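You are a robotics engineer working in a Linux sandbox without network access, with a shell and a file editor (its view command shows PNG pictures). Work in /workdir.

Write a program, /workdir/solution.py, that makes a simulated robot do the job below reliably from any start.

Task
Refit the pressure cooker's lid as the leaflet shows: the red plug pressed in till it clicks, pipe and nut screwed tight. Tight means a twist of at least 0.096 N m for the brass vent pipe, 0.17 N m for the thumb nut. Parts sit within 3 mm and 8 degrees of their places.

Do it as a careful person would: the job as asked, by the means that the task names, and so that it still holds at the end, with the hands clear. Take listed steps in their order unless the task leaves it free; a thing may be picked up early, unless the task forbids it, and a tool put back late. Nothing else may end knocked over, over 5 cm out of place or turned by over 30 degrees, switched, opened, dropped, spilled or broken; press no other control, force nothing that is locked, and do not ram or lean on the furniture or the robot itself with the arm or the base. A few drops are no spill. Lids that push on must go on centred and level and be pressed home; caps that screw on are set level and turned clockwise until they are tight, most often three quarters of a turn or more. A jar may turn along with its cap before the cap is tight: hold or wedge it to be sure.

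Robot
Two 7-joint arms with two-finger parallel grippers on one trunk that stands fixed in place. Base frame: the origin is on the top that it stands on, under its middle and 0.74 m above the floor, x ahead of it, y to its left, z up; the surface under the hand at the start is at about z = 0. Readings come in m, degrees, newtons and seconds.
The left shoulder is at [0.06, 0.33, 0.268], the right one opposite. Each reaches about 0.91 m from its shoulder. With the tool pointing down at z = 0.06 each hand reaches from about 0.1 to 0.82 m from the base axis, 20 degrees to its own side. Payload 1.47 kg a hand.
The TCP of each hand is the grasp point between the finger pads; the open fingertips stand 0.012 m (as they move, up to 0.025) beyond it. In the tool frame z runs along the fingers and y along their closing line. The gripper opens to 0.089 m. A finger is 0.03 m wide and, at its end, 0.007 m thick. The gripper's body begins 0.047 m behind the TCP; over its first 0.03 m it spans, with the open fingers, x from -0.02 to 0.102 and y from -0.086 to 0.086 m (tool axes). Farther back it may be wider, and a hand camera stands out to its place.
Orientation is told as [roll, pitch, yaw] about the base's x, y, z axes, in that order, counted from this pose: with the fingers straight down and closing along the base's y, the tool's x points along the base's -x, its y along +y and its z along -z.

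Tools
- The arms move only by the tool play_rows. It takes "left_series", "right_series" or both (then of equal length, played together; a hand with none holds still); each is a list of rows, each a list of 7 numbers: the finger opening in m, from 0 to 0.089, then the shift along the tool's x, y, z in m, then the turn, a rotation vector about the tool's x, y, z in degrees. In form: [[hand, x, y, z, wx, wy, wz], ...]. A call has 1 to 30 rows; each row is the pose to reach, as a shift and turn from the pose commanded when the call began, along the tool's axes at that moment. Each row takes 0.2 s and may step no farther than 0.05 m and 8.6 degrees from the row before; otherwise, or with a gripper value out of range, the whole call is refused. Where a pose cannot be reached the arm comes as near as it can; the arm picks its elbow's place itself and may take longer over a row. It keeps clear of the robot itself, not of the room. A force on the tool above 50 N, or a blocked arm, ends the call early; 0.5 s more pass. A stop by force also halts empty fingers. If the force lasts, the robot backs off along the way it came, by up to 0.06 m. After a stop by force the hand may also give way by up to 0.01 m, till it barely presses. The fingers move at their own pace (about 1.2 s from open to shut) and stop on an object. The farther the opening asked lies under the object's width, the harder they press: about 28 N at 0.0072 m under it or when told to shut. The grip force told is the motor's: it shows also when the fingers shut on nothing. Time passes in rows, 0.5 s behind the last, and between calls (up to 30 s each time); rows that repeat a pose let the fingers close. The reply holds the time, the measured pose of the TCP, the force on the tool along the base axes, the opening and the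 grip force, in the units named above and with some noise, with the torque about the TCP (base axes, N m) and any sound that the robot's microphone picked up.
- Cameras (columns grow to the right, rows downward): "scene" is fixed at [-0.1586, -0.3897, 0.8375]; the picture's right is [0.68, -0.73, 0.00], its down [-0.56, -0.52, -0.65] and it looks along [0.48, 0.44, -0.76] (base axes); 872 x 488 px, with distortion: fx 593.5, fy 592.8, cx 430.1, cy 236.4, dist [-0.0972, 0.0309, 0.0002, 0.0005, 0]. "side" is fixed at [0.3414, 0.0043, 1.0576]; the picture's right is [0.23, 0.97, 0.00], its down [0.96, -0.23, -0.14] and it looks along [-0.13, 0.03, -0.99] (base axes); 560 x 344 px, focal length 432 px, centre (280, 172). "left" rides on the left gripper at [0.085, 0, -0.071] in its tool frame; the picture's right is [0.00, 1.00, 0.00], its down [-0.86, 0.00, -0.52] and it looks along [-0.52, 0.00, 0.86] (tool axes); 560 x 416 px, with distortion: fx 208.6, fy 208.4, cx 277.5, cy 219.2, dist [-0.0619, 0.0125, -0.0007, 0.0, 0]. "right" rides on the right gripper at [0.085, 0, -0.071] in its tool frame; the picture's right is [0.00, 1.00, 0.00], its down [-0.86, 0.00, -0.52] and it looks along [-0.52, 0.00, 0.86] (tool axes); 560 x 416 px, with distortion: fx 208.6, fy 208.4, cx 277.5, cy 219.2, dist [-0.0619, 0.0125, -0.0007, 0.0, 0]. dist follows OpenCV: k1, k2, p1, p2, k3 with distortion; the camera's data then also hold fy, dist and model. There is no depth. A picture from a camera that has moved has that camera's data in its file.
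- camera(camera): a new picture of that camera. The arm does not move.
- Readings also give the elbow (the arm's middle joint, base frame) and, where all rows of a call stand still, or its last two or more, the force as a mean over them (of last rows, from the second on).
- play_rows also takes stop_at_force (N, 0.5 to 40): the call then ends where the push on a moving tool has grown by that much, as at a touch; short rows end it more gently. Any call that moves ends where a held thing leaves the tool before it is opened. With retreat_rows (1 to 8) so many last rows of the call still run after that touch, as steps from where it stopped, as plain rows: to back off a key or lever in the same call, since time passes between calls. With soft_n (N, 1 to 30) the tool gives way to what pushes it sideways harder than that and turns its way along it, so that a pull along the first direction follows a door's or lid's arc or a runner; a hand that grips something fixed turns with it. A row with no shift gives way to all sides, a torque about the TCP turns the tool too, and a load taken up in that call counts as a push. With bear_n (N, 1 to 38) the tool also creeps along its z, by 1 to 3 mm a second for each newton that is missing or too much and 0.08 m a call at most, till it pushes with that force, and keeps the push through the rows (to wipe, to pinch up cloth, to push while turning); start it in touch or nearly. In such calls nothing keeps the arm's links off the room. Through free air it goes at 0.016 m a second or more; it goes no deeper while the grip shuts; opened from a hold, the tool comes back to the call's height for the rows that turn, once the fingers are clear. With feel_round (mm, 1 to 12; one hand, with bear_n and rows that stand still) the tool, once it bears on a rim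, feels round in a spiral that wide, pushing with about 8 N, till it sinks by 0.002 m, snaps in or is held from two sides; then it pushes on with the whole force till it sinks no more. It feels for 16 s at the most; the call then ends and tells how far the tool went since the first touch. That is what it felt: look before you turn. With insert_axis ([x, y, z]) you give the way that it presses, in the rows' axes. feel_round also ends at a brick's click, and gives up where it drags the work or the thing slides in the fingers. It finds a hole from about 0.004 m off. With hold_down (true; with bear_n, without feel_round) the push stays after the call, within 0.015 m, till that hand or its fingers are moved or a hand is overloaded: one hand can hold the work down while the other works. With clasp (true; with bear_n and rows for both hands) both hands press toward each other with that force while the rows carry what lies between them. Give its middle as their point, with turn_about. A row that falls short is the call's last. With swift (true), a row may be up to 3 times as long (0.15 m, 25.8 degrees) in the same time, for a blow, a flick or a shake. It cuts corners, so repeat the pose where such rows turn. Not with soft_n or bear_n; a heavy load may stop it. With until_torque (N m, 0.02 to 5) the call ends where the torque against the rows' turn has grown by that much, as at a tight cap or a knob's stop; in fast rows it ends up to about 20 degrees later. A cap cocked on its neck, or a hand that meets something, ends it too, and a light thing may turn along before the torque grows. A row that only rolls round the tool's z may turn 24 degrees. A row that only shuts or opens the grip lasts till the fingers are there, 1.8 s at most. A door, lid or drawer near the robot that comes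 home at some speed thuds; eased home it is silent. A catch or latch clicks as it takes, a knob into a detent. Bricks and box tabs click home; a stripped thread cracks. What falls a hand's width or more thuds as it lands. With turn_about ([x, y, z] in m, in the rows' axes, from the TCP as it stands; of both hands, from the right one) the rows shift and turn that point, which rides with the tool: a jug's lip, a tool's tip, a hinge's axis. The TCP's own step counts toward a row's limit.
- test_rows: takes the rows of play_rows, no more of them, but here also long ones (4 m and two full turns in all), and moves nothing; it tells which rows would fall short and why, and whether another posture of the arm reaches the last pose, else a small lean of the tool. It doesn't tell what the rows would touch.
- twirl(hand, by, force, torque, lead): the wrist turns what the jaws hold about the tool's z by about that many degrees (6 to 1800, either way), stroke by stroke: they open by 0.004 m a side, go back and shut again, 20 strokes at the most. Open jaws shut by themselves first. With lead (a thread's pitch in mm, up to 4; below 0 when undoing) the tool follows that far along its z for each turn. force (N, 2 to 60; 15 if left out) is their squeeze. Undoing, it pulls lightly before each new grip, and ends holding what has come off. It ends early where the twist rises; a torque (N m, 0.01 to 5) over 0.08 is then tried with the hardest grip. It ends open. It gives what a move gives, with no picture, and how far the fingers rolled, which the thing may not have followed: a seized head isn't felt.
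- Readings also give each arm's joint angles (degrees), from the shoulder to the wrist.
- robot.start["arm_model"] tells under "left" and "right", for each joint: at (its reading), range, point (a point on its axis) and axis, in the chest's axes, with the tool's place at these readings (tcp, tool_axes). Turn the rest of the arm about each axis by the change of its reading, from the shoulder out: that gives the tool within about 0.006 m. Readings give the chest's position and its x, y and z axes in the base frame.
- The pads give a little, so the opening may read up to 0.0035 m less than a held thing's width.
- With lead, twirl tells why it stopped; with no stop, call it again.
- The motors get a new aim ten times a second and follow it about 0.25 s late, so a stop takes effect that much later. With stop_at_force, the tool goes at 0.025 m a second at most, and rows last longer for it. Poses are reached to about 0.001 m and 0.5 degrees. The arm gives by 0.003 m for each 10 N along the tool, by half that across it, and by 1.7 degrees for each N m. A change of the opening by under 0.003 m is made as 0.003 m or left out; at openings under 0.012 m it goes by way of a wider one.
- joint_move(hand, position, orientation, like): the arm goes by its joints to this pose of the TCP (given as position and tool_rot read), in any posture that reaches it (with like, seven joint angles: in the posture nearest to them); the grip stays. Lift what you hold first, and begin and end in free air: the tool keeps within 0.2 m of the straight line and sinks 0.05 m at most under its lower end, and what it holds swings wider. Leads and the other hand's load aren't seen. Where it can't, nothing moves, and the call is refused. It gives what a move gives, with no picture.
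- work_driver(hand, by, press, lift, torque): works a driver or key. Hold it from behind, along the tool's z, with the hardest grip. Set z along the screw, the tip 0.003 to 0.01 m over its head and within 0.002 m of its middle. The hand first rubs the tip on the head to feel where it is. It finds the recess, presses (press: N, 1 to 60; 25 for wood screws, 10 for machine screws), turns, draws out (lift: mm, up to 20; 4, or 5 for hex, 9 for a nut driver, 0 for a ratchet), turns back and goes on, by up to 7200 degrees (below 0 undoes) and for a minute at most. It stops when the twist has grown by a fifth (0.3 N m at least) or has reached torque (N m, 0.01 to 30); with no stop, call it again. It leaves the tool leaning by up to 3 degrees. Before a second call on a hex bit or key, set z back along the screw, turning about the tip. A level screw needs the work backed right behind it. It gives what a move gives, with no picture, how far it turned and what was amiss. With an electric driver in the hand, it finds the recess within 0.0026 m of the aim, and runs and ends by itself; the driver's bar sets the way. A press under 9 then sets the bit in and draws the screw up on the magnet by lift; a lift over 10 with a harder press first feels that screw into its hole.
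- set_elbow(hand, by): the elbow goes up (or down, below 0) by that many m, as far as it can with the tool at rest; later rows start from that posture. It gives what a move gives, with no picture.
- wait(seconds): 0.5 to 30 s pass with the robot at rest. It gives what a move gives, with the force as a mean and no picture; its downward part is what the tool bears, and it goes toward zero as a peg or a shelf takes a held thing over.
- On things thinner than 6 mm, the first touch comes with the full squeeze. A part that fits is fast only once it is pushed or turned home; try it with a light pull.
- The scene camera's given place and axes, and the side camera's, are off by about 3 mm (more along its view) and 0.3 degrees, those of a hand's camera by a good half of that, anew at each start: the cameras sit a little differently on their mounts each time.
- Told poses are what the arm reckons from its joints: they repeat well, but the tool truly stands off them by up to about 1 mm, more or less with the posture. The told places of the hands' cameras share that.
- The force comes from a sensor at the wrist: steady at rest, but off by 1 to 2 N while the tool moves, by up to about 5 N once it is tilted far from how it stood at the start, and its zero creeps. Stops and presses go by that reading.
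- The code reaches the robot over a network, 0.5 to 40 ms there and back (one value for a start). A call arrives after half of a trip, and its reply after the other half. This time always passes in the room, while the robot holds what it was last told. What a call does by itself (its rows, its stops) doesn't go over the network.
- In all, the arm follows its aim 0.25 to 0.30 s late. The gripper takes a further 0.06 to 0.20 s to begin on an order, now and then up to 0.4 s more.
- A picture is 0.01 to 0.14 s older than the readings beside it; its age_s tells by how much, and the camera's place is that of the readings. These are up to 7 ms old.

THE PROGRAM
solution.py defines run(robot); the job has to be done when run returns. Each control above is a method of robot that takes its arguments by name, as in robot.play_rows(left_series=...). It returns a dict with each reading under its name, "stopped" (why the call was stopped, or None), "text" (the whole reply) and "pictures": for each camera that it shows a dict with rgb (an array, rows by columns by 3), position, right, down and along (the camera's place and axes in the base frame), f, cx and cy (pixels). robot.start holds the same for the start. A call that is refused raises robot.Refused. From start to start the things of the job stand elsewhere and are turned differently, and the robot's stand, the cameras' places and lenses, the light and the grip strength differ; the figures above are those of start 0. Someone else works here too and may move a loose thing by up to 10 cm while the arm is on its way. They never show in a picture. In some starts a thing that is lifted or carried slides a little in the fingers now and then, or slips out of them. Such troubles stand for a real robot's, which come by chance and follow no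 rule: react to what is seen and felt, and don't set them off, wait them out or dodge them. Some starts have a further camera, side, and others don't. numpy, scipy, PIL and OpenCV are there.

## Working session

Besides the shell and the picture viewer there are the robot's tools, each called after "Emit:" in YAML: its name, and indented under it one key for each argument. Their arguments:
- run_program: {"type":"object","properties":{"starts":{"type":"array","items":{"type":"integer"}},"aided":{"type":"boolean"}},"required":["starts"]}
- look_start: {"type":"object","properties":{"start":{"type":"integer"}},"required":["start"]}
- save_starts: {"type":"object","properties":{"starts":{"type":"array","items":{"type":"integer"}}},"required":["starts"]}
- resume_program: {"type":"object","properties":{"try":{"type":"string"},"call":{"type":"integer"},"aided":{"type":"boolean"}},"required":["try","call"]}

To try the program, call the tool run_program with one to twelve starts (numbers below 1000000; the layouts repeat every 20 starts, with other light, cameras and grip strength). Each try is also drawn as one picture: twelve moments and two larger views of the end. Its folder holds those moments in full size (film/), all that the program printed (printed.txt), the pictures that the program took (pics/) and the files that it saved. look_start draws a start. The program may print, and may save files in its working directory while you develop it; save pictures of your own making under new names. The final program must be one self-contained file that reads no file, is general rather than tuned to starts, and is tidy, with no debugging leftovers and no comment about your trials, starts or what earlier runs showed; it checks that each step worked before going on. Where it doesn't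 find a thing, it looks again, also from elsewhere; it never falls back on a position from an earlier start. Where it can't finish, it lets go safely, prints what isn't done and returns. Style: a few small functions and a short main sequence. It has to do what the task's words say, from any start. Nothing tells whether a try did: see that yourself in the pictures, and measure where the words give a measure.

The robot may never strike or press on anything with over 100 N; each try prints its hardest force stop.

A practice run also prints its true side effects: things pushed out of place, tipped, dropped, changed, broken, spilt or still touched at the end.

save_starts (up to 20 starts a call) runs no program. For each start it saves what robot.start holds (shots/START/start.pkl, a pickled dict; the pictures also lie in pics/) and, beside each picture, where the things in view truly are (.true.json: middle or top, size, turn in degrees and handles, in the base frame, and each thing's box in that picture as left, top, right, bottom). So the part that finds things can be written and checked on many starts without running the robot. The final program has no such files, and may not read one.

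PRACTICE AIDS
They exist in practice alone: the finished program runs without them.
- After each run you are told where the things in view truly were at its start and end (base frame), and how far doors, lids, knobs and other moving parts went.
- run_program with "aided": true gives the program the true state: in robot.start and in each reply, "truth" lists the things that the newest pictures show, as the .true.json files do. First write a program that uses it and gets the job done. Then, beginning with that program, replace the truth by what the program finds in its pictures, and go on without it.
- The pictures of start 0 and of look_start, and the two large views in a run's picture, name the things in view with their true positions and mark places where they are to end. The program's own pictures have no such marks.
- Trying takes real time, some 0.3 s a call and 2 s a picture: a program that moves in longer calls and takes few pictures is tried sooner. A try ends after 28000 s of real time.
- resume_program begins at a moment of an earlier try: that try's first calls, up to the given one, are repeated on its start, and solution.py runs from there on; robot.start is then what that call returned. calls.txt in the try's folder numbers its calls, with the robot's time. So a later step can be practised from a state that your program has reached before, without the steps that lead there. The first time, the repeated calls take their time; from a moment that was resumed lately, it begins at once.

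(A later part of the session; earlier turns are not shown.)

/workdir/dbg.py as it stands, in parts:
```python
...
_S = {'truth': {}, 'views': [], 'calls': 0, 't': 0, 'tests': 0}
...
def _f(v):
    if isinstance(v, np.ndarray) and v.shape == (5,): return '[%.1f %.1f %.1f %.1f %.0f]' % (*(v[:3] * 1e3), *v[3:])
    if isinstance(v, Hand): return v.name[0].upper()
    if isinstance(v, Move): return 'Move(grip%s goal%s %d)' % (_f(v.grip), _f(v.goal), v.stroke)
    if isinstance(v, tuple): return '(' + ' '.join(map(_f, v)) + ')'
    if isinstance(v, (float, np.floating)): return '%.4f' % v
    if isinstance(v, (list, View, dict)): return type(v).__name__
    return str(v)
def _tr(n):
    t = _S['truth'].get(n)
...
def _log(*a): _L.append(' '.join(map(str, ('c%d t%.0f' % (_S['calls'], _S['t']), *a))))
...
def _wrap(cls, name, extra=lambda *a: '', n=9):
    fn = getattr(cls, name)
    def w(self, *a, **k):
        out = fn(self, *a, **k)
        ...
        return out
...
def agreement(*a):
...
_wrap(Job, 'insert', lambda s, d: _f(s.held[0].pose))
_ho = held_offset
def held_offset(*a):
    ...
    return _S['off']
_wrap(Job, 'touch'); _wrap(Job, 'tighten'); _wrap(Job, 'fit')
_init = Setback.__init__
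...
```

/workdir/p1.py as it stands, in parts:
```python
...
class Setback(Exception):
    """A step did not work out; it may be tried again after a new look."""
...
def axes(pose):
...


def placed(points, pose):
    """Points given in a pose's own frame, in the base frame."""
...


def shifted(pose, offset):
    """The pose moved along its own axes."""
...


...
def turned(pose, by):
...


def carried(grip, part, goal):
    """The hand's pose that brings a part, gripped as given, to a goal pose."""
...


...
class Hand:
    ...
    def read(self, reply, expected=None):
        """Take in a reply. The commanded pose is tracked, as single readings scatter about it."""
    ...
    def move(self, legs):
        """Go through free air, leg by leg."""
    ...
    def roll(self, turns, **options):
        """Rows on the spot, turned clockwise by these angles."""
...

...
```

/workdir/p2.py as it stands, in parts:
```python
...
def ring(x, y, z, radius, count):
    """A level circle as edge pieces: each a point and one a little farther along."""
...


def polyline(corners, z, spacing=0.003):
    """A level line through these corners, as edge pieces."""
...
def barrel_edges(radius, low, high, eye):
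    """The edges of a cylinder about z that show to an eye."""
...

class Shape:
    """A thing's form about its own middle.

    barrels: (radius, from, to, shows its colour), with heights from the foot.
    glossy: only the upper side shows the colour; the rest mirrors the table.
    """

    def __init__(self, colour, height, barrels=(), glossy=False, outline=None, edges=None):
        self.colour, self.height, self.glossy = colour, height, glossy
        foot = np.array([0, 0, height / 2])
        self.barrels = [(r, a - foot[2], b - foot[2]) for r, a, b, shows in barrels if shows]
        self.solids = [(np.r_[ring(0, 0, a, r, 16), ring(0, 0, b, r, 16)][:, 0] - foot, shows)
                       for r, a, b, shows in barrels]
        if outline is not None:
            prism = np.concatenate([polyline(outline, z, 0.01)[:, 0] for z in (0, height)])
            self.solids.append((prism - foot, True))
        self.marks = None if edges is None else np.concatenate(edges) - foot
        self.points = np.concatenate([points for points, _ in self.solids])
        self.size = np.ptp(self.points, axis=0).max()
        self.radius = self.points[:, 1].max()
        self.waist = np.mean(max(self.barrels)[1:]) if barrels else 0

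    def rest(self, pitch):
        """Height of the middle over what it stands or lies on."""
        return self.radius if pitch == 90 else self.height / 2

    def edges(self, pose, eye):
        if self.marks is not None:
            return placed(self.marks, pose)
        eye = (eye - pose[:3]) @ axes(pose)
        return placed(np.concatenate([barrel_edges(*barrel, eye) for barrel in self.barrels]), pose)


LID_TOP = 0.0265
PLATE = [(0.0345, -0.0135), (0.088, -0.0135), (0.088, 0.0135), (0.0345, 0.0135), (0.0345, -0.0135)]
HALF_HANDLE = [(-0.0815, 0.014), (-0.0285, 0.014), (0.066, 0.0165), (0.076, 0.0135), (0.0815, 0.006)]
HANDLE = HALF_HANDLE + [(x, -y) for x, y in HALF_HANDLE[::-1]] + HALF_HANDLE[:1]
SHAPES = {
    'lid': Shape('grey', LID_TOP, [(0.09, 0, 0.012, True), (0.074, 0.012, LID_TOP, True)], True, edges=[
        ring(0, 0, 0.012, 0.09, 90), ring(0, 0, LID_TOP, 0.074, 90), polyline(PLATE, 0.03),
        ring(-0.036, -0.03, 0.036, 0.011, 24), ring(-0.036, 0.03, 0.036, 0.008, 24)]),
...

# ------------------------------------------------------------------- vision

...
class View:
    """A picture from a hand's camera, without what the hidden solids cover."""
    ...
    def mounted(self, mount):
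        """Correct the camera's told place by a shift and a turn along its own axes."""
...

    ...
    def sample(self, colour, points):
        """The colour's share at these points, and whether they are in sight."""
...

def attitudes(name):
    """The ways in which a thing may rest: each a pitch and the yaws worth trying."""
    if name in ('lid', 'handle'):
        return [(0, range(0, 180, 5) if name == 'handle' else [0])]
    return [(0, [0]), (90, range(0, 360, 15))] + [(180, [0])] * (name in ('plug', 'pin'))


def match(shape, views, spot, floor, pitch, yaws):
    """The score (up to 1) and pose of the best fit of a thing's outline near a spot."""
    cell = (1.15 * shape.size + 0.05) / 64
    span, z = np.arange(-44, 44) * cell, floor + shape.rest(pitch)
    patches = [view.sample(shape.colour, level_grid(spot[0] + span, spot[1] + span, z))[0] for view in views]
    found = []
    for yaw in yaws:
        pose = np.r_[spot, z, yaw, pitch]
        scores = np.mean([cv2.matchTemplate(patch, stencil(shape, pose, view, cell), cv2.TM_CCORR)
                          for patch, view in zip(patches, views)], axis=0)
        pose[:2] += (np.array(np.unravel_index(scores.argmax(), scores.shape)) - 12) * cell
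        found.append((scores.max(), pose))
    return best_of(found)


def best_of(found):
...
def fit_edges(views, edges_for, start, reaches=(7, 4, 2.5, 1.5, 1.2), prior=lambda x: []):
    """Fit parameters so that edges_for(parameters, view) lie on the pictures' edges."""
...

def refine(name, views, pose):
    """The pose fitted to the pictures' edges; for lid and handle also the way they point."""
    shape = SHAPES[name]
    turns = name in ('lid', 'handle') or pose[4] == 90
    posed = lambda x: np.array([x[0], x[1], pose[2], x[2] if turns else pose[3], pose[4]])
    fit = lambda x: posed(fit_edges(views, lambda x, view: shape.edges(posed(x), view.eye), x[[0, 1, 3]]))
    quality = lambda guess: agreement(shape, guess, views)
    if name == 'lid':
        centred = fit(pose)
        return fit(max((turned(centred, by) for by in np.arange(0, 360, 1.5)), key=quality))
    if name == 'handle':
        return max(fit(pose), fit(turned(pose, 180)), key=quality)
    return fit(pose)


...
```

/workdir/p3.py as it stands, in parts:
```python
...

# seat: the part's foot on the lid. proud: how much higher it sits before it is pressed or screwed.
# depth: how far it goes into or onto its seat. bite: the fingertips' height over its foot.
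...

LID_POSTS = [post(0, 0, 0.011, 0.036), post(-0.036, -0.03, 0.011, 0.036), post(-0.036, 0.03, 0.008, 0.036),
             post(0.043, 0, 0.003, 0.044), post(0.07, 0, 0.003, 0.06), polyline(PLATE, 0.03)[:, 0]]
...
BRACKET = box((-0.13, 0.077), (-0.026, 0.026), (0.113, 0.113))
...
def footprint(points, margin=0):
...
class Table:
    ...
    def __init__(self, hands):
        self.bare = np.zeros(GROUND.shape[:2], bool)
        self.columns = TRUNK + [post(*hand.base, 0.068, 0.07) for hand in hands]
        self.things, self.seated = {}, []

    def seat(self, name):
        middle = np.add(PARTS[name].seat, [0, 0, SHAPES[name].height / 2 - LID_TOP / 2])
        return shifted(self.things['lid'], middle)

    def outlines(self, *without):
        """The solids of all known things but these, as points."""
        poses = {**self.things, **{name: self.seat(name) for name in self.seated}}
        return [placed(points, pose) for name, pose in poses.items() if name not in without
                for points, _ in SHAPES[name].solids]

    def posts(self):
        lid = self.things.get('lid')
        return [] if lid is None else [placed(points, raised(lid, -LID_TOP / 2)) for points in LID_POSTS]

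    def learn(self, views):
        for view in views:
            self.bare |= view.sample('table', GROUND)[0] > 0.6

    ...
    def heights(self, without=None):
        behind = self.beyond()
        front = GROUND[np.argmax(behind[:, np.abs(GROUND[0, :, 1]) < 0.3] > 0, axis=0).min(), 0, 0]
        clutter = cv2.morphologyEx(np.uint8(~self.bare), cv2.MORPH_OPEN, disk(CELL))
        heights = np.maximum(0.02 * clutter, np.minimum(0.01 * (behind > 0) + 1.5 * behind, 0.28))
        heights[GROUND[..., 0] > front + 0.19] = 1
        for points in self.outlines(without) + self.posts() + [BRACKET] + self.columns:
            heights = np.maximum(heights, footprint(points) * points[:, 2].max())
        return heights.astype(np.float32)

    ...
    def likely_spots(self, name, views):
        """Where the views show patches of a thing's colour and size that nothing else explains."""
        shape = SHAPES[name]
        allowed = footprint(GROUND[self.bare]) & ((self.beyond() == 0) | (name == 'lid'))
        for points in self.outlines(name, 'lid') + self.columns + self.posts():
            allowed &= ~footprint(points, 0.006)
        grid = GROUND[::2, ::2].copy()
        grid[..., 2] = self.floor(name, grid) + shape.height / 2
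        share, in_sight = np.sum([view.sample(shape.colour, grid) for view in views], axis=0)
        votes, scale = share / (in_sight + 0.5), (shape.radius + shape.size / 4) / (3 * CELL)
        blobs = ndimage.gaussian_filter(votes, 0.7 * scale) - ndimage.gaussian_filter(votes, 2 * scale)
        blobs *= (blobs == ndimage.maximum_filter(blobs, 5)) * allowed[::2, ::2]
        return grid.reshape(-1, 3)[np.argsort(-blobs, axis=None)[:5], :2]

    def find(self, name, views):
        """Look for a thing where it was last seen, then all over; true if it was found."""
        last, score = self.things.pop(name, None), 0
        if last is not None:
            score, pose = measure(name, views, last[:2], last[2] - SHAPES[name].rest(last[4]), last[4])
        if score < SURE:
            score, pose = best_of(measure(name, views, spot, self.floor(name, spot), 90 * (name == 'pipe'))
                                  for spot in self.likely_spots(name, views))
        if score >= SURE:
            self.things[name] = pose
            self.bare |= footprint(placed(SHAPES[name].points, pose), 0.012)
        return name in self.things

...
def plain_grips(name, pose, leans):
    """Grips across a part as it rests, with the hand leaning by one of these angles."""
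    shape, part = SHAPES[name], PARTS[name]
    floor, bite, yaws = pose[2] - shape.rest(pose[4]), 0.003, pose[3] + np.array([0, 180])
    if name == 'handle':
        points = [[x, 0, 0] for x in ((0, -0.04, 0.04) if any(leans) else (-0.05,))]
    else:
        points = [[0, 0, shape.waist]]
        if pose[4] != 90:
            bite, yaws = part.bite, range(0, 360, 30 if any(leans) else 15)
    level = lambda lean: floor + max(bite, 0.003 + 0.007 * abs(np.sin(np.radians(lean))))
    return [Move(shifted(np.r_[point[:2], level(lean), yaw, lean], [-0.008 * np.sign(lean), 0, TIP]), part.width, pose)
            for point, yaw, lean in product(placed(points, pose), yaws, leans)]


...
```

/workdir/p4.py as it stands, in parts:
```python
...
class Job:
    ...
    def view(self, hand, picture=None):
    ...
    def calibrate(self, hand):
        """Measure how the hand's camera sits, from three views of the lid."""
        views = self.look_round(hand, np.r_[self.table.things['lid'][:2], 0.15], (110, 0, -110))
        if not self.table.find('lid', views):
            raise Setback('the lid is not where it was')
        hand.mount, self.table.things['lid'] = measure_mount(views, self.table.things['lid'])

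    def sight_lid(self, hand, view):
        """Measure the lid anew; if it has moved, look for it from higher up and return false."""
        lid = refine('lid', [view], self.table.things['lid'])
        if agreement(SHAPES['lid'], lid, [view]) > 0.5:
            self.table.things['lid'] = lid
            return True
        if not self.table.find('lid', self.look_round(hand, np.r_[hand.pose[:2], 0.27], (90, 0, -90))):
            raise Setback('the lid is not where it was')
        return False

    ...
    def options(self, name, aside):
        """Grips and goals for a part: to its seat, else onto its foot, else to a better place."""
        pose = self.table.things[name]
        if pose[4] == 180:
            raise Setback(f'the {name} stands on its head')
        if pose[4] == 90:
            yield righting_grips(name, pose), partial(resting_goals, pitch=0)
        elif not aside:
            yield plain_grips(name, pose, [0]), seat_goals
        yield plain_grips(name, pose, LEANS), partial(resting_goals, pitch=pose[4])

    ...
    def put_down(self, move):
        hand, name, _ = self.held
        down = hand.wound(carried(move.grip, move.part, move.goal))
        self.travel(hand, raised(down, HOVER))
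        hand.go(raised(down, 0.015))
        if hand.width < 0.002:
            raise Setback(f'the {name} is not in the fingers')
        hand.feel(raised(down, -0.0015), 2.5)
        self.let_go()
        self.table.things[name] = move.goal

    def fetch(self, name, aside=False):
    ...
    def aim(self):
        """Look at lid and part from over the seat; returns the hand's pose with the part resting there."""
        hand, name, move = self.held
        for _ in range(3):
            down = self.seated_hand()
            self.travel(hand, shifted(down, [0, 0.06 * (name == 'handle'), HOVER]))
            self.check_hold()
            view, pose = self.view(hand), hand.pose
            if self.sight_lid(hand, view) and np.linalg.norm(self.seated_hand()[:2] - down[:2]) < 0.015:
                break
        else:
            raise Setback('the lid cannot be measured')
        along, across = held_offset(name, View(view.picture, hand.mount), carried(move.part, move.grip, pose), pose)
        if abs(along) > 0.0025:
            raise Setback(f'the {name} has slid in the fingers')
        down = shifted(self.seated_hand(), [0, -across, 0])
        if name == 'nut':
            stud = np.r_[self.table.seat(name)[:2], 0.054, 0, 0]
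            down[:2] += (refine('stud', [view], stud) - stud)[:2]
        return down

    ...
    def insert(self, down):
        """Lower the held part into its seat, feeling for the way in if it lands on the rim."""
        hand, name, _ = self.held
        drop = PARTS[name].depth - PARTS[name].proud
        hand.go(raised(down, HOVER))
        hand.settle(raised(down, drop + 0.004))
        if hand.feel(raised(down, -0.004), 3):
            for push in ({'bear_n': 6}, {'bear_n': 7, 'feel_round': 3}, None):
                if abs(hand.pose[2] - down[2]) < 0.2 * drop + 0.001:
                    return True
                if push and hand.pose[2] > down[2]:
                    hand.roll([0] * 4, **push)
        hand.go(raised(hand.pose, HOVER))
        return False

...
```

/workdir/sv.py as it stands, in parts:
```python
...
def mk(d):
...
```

View /workdir/v/a.png

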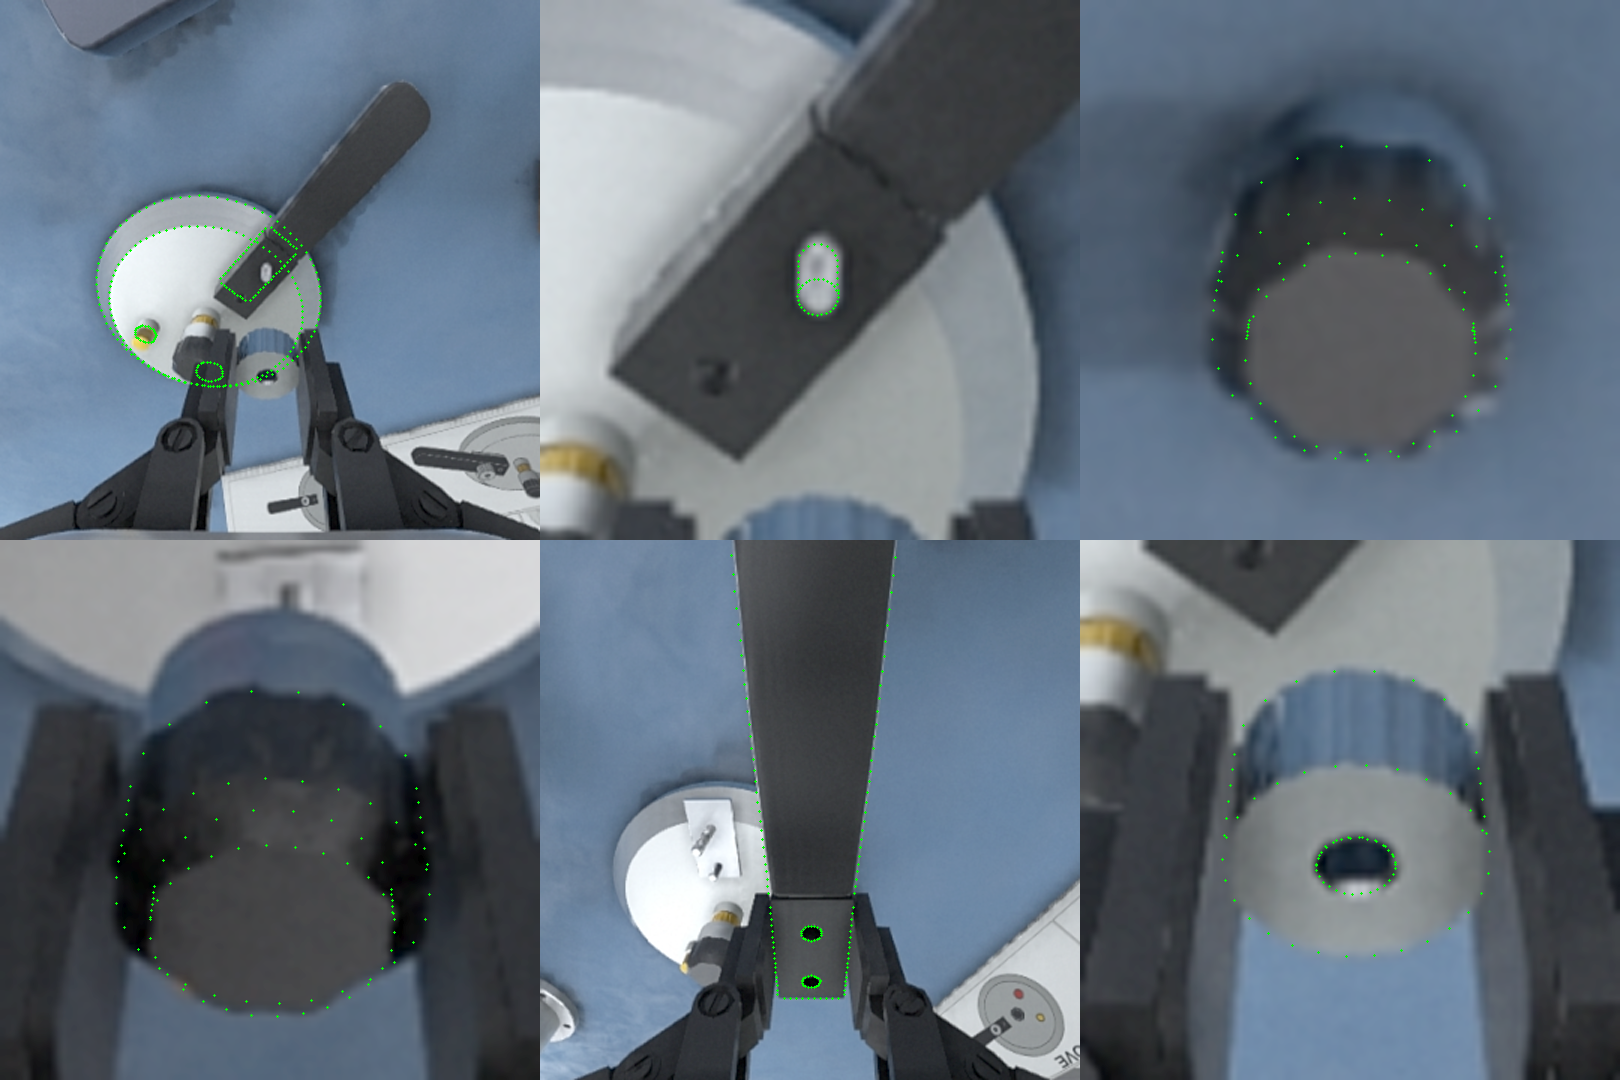

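```bash
cd /workdir && python3 - <<'EOF'
s=open('p2.py').read()
a=s.index('class Shape:'); b=s.index('# ------------------------------------------------------------------- vision')
s=s[:a]+'''class Shape:
    """A round thing's form about its own middle.

    barrels: (radius, from, to, shows the colour), with heights from the foot.
    glossy: only the upper side shows the colour; the rest mirrors the table.
    """
    attitudes = [(0, [0]), (90, range(0, 360, 15))]     # pitches of rest, with the yaws to try
    facings = ()                                        # turns that only the edges tell apart

    def __init__(self, colour, height, barrels, glossy=False):
        self.colour, self.height, self.glossy = colour, height, glossy
        self.foot = np.array([0, 0, -height / 2])
        self.barrels = [(r, a - height / 2, b - height / 2) for r, a, b, shows in barrels if shows]
        self.solids = [(np.r_[ring(0, 0, a, r, 16), ring(0, 0, b, r, 16)][:, 0] + self.foot, shows)
                       for r, a, b, shows in barrels]

    points = property(lambda self: np.concatenate([points for points, _ in self.solids]))
    size = property(lambda self: np.ptp(self.points, axis=0).max())
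    radius = property(lambda self: self.points[:, 1].max())

    def rest(self, pitch):
        """Height of the middle over what it stands or lies on."""
        return self.radius if pitch == 90 else self.height / 2

    def edges(self, pose, eye):
        eye = (eye - pose[:3]) @ axes(pose)
        return placed(np.concatenate([barrel_edges(*barrel, eye) for barrel in self.barrels]), pose)


class Handle(Shape):
    attitudes = [(0, range(0, 180, 5))]
    facings = (0, 180)

    def __init__(self):
        super().__init__('dull', 0.016, [], True)
        half = [(-0.0815, 0.014), (-0.0285, 0.014), (0.066, 0.0165), (0.076, 0.0135), (0.0815, 0.006)]
        outline = half + [(x, -y) for x, y in half[::-1]] + half[:1]
        self.solids = [(np.concatenate([polyline(outline, z, 0.01)[:, 0] for z in (-0.008, 0.008)]), True)]
        self.marks = np.concatenate([polyline(outline, 0.008)]
                                    + [ring(x, 0, 0.008, 0.0037, 20) for x in (-0.0705, -0.0435)])

    def edges(self, pose, eye):
        return placed(self.marks, pose)


# seat: the part's foot on the lid. proud: how much higher it sits before it is pressed or screwed.
# depth: how far it goes into or onto its seat. bite: the fingertips' height over its foot.
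Part = namedtuple('Part', 'seat proud depth width bite torque', defaults=[0])
PARTS = {
    'plug': Part((-0.036, -0.03, 0.028), 0.001, 0.008, 0.018, 0.0095),
    'pin': Part((-0.036, 0.03, 0.027), 0, 0.009, 0.013, 0.0115),
    'pipe': Part((0, 0, 0.028), 0.005, 0.008, 0.0186, 0.0115, 0.096),
    'weight': Part((0, 0, 0.05), 0, 0.015, 0.029, 0.015),
    'handle': Part((0.1135, 0, 0.03), 0, 0.03, 0.029, 0.003),
    'nut': Part((0.07, 0, 0.046), 0.006, 0.014, 0.025, 0.003, 0.17),
}
SHAPES = {
    'plug': Shape('red', 0.019, [(0.005, 0, 0.008, True), (0.009, 0.008, 0.0178, True)]),
    'pin': Shape('gold', 0.021, [(0.003, 0, 0.009, False), (0.0065, 0.009, 0.0205, True)]),
    'pipe': Shape('gold', 0.037, [(0.004, 0, 0.0095, True), (0.0093, 0.0095, 0.0205, True),
                                  (0.003, 0.0205, 0.037, True)]),
    'weight': Shape('black', 0.032, [(0.013, 0, 0.015, False), (0.0143, 0.015, 0.0276, True),
                                     (0.0108, 0.0276, 0.032, True)]),
    'handle': Handle(),
    'nut': Shape('bright', 0.014, [(0.0125, 0, 0.014, True), (0.0037, 0.0139, 0.014, True)], True),
}
STUD = Shape('bright', 0.012, [(0.003, 0, 0.012, True)])
LID_TOP = 0.0265


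class Lid(Shape):
    """The lid, with the parts that are seated on it by now."""
    attitudes = [(0, [0])]
    facings = np.arange(0, 360, 1.5)
    bare_seats = {
        'plug': ring(-0.036, -0.03, 0.036, 0.011, 24), 'pin': ring(-0.036, 0.03, 0.036, 0.008, 24),
        'pipe': ring(0, 0, 0.036, 0.011, 24),
        'handle': polyline([(0.0345, -0.0135), (0.088, -0.0135), (0.088, 0.0135), (0.0345, 0.0135),
                            (0.0345, -0.0135)], 0.03)}
    posts = [ring(0.043, 0, 0.044, 0.003, 8), ring(0.07, 0, 0.06, 0.003, 8), *bare_seats.values()]

    def __init__(self, seated):
        super().__init__('grey', LID_TOP, [(0.09, 0, 0.012, True), (0.074, 0.012, LID_TOP, True)], True)
        self.rims = np.r_[ring(0, 0, 0.012, 0.09, 90), ring(0, 0, LID_TOP, 0.074, 90)]
        self.seated = seated

    def seat(self, name, pose):
        return shifted(pose, PARTS[name].seat + self.foot - SHAPES[name].foot)

    def stud(self, pose):
        return shifted(pose, (0.07, 0, 0.054) + self.foot)

    def edges(self, pose, eye):
        pieces = [placed(self.rims + self.foot, pose), STUD.edges(self.stud(pose), eye)]
        for name, marks in self.bare_seats.items():
            if name not in self.seated:
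                pieces.append(placed(marks + self.foot, pose))
            elif name != 'pipe':
                droop = np.array([0, 0, -0.0022, 0, 5]) * (name == 'handle')
                pieces.append(SHAPES[name].edges(self.seat(name, pose) + droop, eye))
        return np.concatenate(pieces)


'''+s[b:]
a=s.index('def attitudes('); b=s.index('def match(')
s=s[:a]+s[b:]
a=s.index('def refine(')
s=s[:a]+'''def refine(shape, views, pose):
    """The pose fitted to the pictures' edges; for lid and handle also the way they point."""
    turns = len(shape.facings) or pose[4] == 90
    posed = lambda x: np.array([x[0], x[1], pose[2], x[2] if turns else pose[3], pose[4]])
    fit = lambda x: posed(fit_edges(views, lambda x, view: shape.edges(posed(x), view.eye), x[[0, 1, 3]]))
    quality = lambda guess: agreement(shape, guess, views)
    centred = fit(pose)
    guesses = sorted((turned(centred, by) for by in shape.facings), key=quality)[-2:]
    return max(map(fit, guesses), key=quality, default=centred)


def measure(shape, views, spot, floor, likely_pitch):
    """How well (up to 1) and in which pose the pictures show a thing near a spot."""
    sees = lambda view: view.sample('table', np.array([[[*spot, floor + 0.01]]]))[1][0, 0] > 0.5
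    views, found = sorted(filter(sees, views), key=lambda view: np.linalg.norm(view.eye[:2] - spot))[:4], []
    for pitch, yaws in shape.attitudes if views else []:
        score, pose = match(shape, views, spot, floor, pitch, yaws)
        if score > 0.3:
            pose = refine(shape, views[:3], pose)
            score = 0.7 * score + 0.3 * agreement(shape, pose, views[:3]) - 0.05 * (pitch != likely_pitch)
            found.append((score, pose))
    return best_of(found)


def offset(shape, view, pose, frame, reach):
    """How far a thing is off a pose, along the x and y of a frame and within this reach of each."""
    posed = lambda x: np.r_[pose[:3] + axes(frame)[:, :2] @ x, pose[3:]]
    start = max(product(*(np.arange(-most, most + 1e-6, 0.0008) for most in reach)),
                key=lambda x: agreement(shape, posed(x), [view]))
    return fit_edges([view], lambda x, view: shape.edges(posed(x), view.eye), start, (2, 1.5))


def measure_mount(shape, views, pose):
    """How the camera truly sits on the hand, and a thing's pose, from views of it from several sides."""
    posed = lambda x: np.array([x[0], x[1], pose[2], x[2], 0])

    def edges_for(x, view):
        view.mounted(x[3:])
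        return shape.edges(posed(x), view.eye)
    x = fit_edges(views, edges_for, np.r_[pose[[0, 1, 3]], np.zeros(6)], (8, 5, 3, 2, 1.5, 1.2),
                  lambda x: 100 * x[6:])
    return x[3:], posed(x)
'''
open('p2.py','w').write(s)

s=open('p3.py').read()
a=s.index("# seat: the part's foot"); b=s.index('CELL = ')
s=s[:a]+s[b:]
a=s.index('LID_POSTS = '); b=s.index('TRUNK = ')
s=s[:a]+s[b:]
s=s.replace('''        self.things, self.seated = {}, []
''','''        self.things, self.seated = {}, []
        self.lid = Lid(self.seated)
        self.shapes = {**SHAPES, 'lid': self.lid}
''')
s=s.replace('''        middle = np.add(PARTS[name].seat, [0, 0, SHAPES[name].height / 2 - LID_TOP / 2])
        return shifted(self.things['lid'], middle)
''','''        return self.lid.seat(name, self.things['lid'])
''')
a=s.index('    def outlines('); b=s.index('    def learn(')
s=s[:a]+'''    def outlines(self, *without):
        """The solids of all known things but these, of the lid's bosses and of the robot, as points."""
        poses, solids = dict(self.things), list(self.columns)
        if 'lid' in poses:
            poses.update({name: self.seat(name) for name in self.seated})
            solids += [placed(marks[:, 0] + self.lid.foot, poses['lid']) for marks in self.lid.posts]
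        return solids + [placed(points, pose) for name, pose in poses.items() if name not in without
                         for points, _ in self.shapes[name].solids]

'''+s[b:]
s=s.replace("self.outlines(without) + self.posts() + [BRACKET] + self.columns","self.outlines(without) + [BRACKET]")
s=s.replace("self.outlines(name, 'lid') + self.columns + self.posts()","self.outlines(name, 'lid')")
s=s.replace('''        shape = SHAPES[name]
        allowed =''','''        shape = self.shapes[name]
        allowed =''')
s=s.replace("        last, score = self.things.pop(name, None), 0","        shape, last, score = self.shapes[name], self.things.pop(name, None), 0")
s=s.replace("measure(name, views, last[:2], last[2] - SHAPES[name].rest(last[4]), last[4])","measure(shape, views, last[:2], last[2] - shape.rest(last[4]), last[4])")
s=s.replace("best_of(measure(name, views, spot,","best_of(measure(shape, views, spot,")
s=s.replace("self.bare |= footprint(placed(SHAPES[name].points, pose), 0.012)","self.bare |= footprint(placed(shape.points, pose), 0.012)")
s=s.replace("[[0, 0, shape.waist]]","[[0, 0, np.mean(max(shape.barrels)[1:])]]")
open('p3.py','w').write(s)

s=open('p4.py').read()
s=s.replace("measure_mount(views, self.table.things['lid'])","measure_mount(self.table.lid, views, self.table.things['lid'])")
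s=s.replace("refine('lid', [view]","refine(self.table.lid, [view]").replace("agreement(SHAPES['lid'], lid","agreement(self.table.lid, lid")
s=s.replace('''        if pose[4] == 180:
            raise Setback(f'the {name} stands on its head')
''','')
s=s.replace('''        self.table.things[name] = move.goal
''','''        self.table.things[name] = move.goal * [1, 1, 1, name == 'handle' or move.goal[4] == 90, 1]
''')
s=s.replace('''        along, across = held_offset(name, View(view.picture, hand.mount), carried(move.part, move.grip, pose), pose)
''','''        expected = carried(move.part, move.grip, pose)
        along, across = offset(SHAPES[name], View(view.picture, hand.mount), expected, pose, (0.012, 0.0016))
''')
s=s.replace("if abs(along) > 0.0025:","if abs(along) > 0.003:")
s=s.replace("[0, -across, 0])","[-0.7 * along, -across, 0])")
s=s.replace('''            stud = np.r_[self.table.seat(name)[:2], 0.054, 0, 0]
            down[:2] += (refine('stud', [view], stud) - stud)[:2]
''','''            stud = self.table.lid.stud(self.table.things['lid'])
            down[:2] += offset(STUD, view, stud, np.zeros(5), (0.0032, 0.0032))
''')
s=s.replace("hand.roll([0] * 4, **push)","hand.roll([0] * 10, **push)")
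open('p4.py','w').write(s)
s=open('dbg.py').read()
a=s.index('_ho = held_offset'); b=s.index("_wrap(Job, 'touch')")
s=s[:a]+'''_ho = offset
def offset(*a):
    out = _ho(*a)
    if a[0] is STUD: _log('stud', (out * 1e3).round(1)); return out
    _S['off'] = out
    if abs(out[0]) > .003: _log('off', out, _f(a[2]), [_tr(n) for n in SHAPES if SHAPES[n] is a[0]])
    return out
'''+s[b:]
open('dbg.py','w').write(s)
EOF
./mk.sh p1.py p2.py p3.py p4.py dbg.py && python3 -c "import solution"
cat > t16.py <<'EOF'
from sv import *
import time
np.set_printoptions(precision=4,suppress=True)
for d in views('023_start0'):
    if d['load'] is None: continue
    v=mk(d); L=Lid(d['seated']); t=time.time(); p=refine(L,[v],d['things']['lid']); T=d['truth']['lid']
    print(d['call'],d['seated'][-1:],p,T['centre'],T['yaw'],round(agreement(L,p,[v]),2),round(time.time()-t,1),offset(STUD,v,L.stud(p),np.zeros(5),(.0032,.0032))*1e3, round(agreement(L,refine(L,[v],p+[.03,.02,0,0,0]),[v]),2))
EOF
python3 t16.py
```

```text
74 [] [  0.2214  -0.068    0.0132 115.9378   0.    ] [0.222, -0.067, 0.03] 116.0 0.68 0.4 [-3.2 -3.2] 0.3
111 ['plug'] [  0.2222  -0.0694   0.0132 115.6907   0.    ] [0.223, -0.068, 0.03] 116.0 0.62 0.6 [-3.2 -3.2] 0.27
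239 ['pin'] [  0.2213  -0.0711   0.0132 115.4563   0.    ] [0.222, -0.07, 0.03] 116.0 0.74 0.7 [ 2.1613 -0.6958] 0.24
321 ['pipe'] [  0.2218  -0.0726   0.0132 476.76     0.    ] [0.223, -0.071, 0.03] 117.0 0.67 0.7 [-3.2 -3.2] 0.27
370 ['weight'] [  0.2211  -0.0706   0.0132 117.4313   0.    ] [0.222, -0.072, 0.03] 117.0 0.57 0.8 [0.3815 2.2863] 0.37
394 ['handle'] [  0.2207  -0.0701   0.0132 477.7186   0.    ] [0.222, -0.071, 0.03] 117.0 0.67 0.7 [-0. -0.] 0.38
404 ['handle'] [  0.2208  -0.0704   0.0132 117.6877   0.    ] [0.222, -0.071, 0.03] 117.0 0.66 0.7 [0.6096 0.2668] 0.37
```

```bash
cd /workdir && cat mk.sh && wc -l p1.py p2.py p3.py p4.py dbg.py && ls runs | tail -20
```

```text
#!/bin/bash
cat "$@" > solution.py
  193 p1.py
  340 p2.py
  252 p3.py
  362 p4.py
   89 dbg.py
 1236 total
007_start9
008_start0
009_start0
010_start0
011_start0
012_start0
013_start0
014_start0
015_start0
016_start0
017_start0
018_start0
019_start1
019_start6
020_start0
021_start0
022_start0
023_start0
023_start10
023_start4
```

```bash
cd /workdir && cat p1.py
```

```text
"""Refit the pressure cooker's lid: plug, pin, vent pipe, weight, handle and thumb nut.

Lengths are in metres and angles in degrees. A pose, of a hand or of a thing,
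is [x, y, z, yaw, pitch] in the base frame.
"""
from collections import namedtuple
from functools import partial
from itertools import islice, product

import cv2
import numpy as np
from scipy import ndimage, optimize
from scipy.spatial.transform import Rotation


class Setback(Exception):
    """A step did not work out; it may be tried again after a new look."""


# ---------------------------------------------------------------- geometry

def axes(pose):
    return Rotation.from_euler('yz', [pose[4], pose[3]], degrees=True).as_matrix()


def placed(points, pose):
    """Points given in a pose's own frame, in the base frame."""
    return np.asarray(points) @ axes(pose).T + pose[:3]


def shifted(pose, offset):
    """The pose moved along its own axes."""
    return np.r_[placed(offset, pose), pose[3:]]


def raised(pose, by):
    return pose + np.array([0, 0, by, 0, 0])


def turned(pose, by):
    return pose + np.array([0, 0, 0, by, 0])


def carried(grip, part, goal):
    """The hand's pose that brings a part, gripped as given, to a goal pose."""
    return np.r_[placed((grip[:3] - part[:3]) @ axes(part), goal), grip[3:] + goal[3:] - part[3:]]


def wrap(angle):
    return (angle + 180) % 360 - 180


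def steps(start, end, reach=0.04, turn=7.5):
    """Poses on the straight way from start to end, a row apart."""
    way = end - start
    count = int(max(np.linalg.norm(way[:3]) / reach, np.hypot(*way[3:]) / turn)) + 1
    return list(np.linspace(start, end, count + 1)[1:])


# -------------------------------------------------------------------- hands

TOOL = np.array([-1, 1, -1])    # the tool's axes in those of a hand's pose
TIP = 0.025                     # fingertips beyond the TCP
PARK = (0.3, 0.62, 0.35)
PARK_JOINTS = [-50, -20, 0, 117, 0, 83, 0]


class Hand:
    def __init__(self, robot, name):
        self.robot, self.name = robot, name
        self.side = 1 if name == 'left' else -1
        start = robot.start
        self.base = np.add(start['arm_model'][name]['point'][0], start['chest position'])[:2]
        self.mount = None       # correction of the camera's place, once measured
        self.load = None        # points of the held part in the hand's frame
        self.sounds = ''
        self.read(start)
        self.gap = min(self.width, 0.089)

    def bearing(self, point):
        return np.degrees(np.arctan2(point[1] - self.base[1], point[0] - self.base[0]))

    def wound(self, pose, near=0):
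        """The pose with the yaw that the wrist reaches nearest to this much off its middle."""
        middle = self.bearing(pose) + 180 + near
        return np.r_[pose[:3], middle + wrap(pose[3] - middle), pose[4]]

    def twist(self, pose):
        return pose[3] - self.bearing(pose) - 180

    def read(self, reply, expected=None):
        """Take in a reply. The commanded pose is tracked, as single readings scatter about it."""
        value = lambda key: np.array(reply[f'{self.name}_{key}'], float)
        position, angles = value('position'), value('tool_rot')
        turn = Rotation.from_euler('xyz', angles, degrees=True)
        self.pose = self.wound(np.r_[position, angles[2], angles[1]],
                               self.side * value('joint angles')[6])
        self.width, self.force, self.moment = value('finger_gap'), value('wrist_force'), value('moment')
        self.sounds += str(reply.get('heard') or '')
        self.aim = position, turn
        if expected is not None and np.linalg.norm(position - expected[:3]) < 0.004:
            meant = Rotation.from_matrix(axes(expected))
            self.aim = (expected[:3] + 0.35 * (position - expected[:3]),
                        meant * Rotation.from_rotvec(0.35 * (meant.inv() * turn).as_rotvec()))
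        return reply['stopped'] if 'stopped' in reply else None

    def series(self, poses):
        position, back = self.aim[0], self.aim[1].inv()
        rows, last = [], np.zeros(3)
        for pose in poses:
            turn = (back * Rotation.from_matrix(axes(pose))).as_rotvec(degrees=True)
            other_way = turn * (1 - 360 / max(np.linalg.norm(turn), 1))
            last = min(turn, other_way, key=lambda t: np.linalg.norm(t - last))
            rows.append([self.gap, *TOOL * back.apply(pose[:3] - position), *TOOL * last])
        return {f'{self.name}_series': np.array(rows).tolist()}

    def can_follow(self, legs):
        """Whether the arm reaches all along the way, clear of the robot itself."""
        stride = -(-sum(map(len, legs)) // (30 - len(legs)))
        sparse = [pose for leg in legs for pose in leg[::-stride][::-1]]
        try:
            return 'every row is in reach' in self.robot.test_rows(**self.series(sparse))['text']
        except self.robot.Refused:
            return False

    def follow(self, poses, **options):
        """Play the poses; returns why the arm stopped early, if it did."""
        for first in range(0, len(poses), 20):
            chunk = poses[first:first + 20]
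            reply = self.robot.play_rows(**self.series(chunk), **options)
            stop = self.read(reply, None if reply['stopped'] else chunk[-1])
            if stop:
                return stop

    def move(self, legs):
        """Go through free air, leg by leg."""
        for leg in legs:
            miss = lambda: np.linalg.norm(self.pose[:3] - leg[-1][:3])
            stop = self.follow(leg)
            if not stop and miss() > 0.003:
                stop = self.follow(steps(self.pose, leg[-1]))
            if stop or miss() > 0.01:
                raise Setback(f'the {self.name} hand did not get through: {stop or "out of reach"}')

    def go(self, pose):
        self.move([steps(self.pose, pose)])

    def settle(self, pose):
        """Go to a pose and correct what the joints leave over."""
        for _ in range(3):
            self.move([steps(self.pose, pose) + [pose]])
            if np.linalg.norm(self.pose[:2] - pose[:2]) < 0.0004:
                break

    def feel(self, pose, force=3):
        """Go slowly toward a pose; true if something was touched on the way."""
        return bool(self.follow(steps(self.pose, pose, 0.004), stop_at_force=force))

    def roll(self, turns, **options):
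        """Rows on the spot, turned clockwise by these angles."""
        rows = [[self.gap, 0, 0, 0, 0, 0, float(turn)] for turn in turns]
        return self.read(self.robot.play_rows(**{f'{self.name}_series': rows}, **options))

    def grip(self, gap):
        self.gap = float(gap)
        self.roll([0])

    def swing(self, start, end):
        """Poses from start to end on an arc about the arm's own base."""
        polar = lambda p: np.r_[np.linalg.norm(p[:2] - self.base), np.radians(self.bearing(p)), p[2:]]
        count = len(steps(start, end, 0.028))
        return [np.r_[self.base + p[0] * np.array([np.cos(p[1]), np.sin(p[1])]), p[2:]]
                for p in np.linspace(polar(start), polar(end), count + 1)[1:]]

    def parking(self):
        place = np.multiply(PARK, [1, self.side, 1])
        return np.r_[place, self.bearing(place) + 180, 0]

    def parked(self):
        return np.linalg.norm(self.pose[:3] - self.parking()[:3]) < 0.02

    def straighten(self):
        """Give the parked arm its plain posture again."""
        place = self.parking()
        try:
            self.read(self.robot.joint_move(hand=self.name, position=place[:3].tolist(), like=PARK_JOINTS,
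                                            orientation=[0, 0, float(wrap(place[3]))]))
        except self.robot.Refused:
            pass

    def picture(self):
        self.read(self.robot.wait(seconds=0.5), np.r_[self.aim[0], self.pose[3:]])
        return self.robot.camera(camera=self.name)['pictures'][self.name]
```

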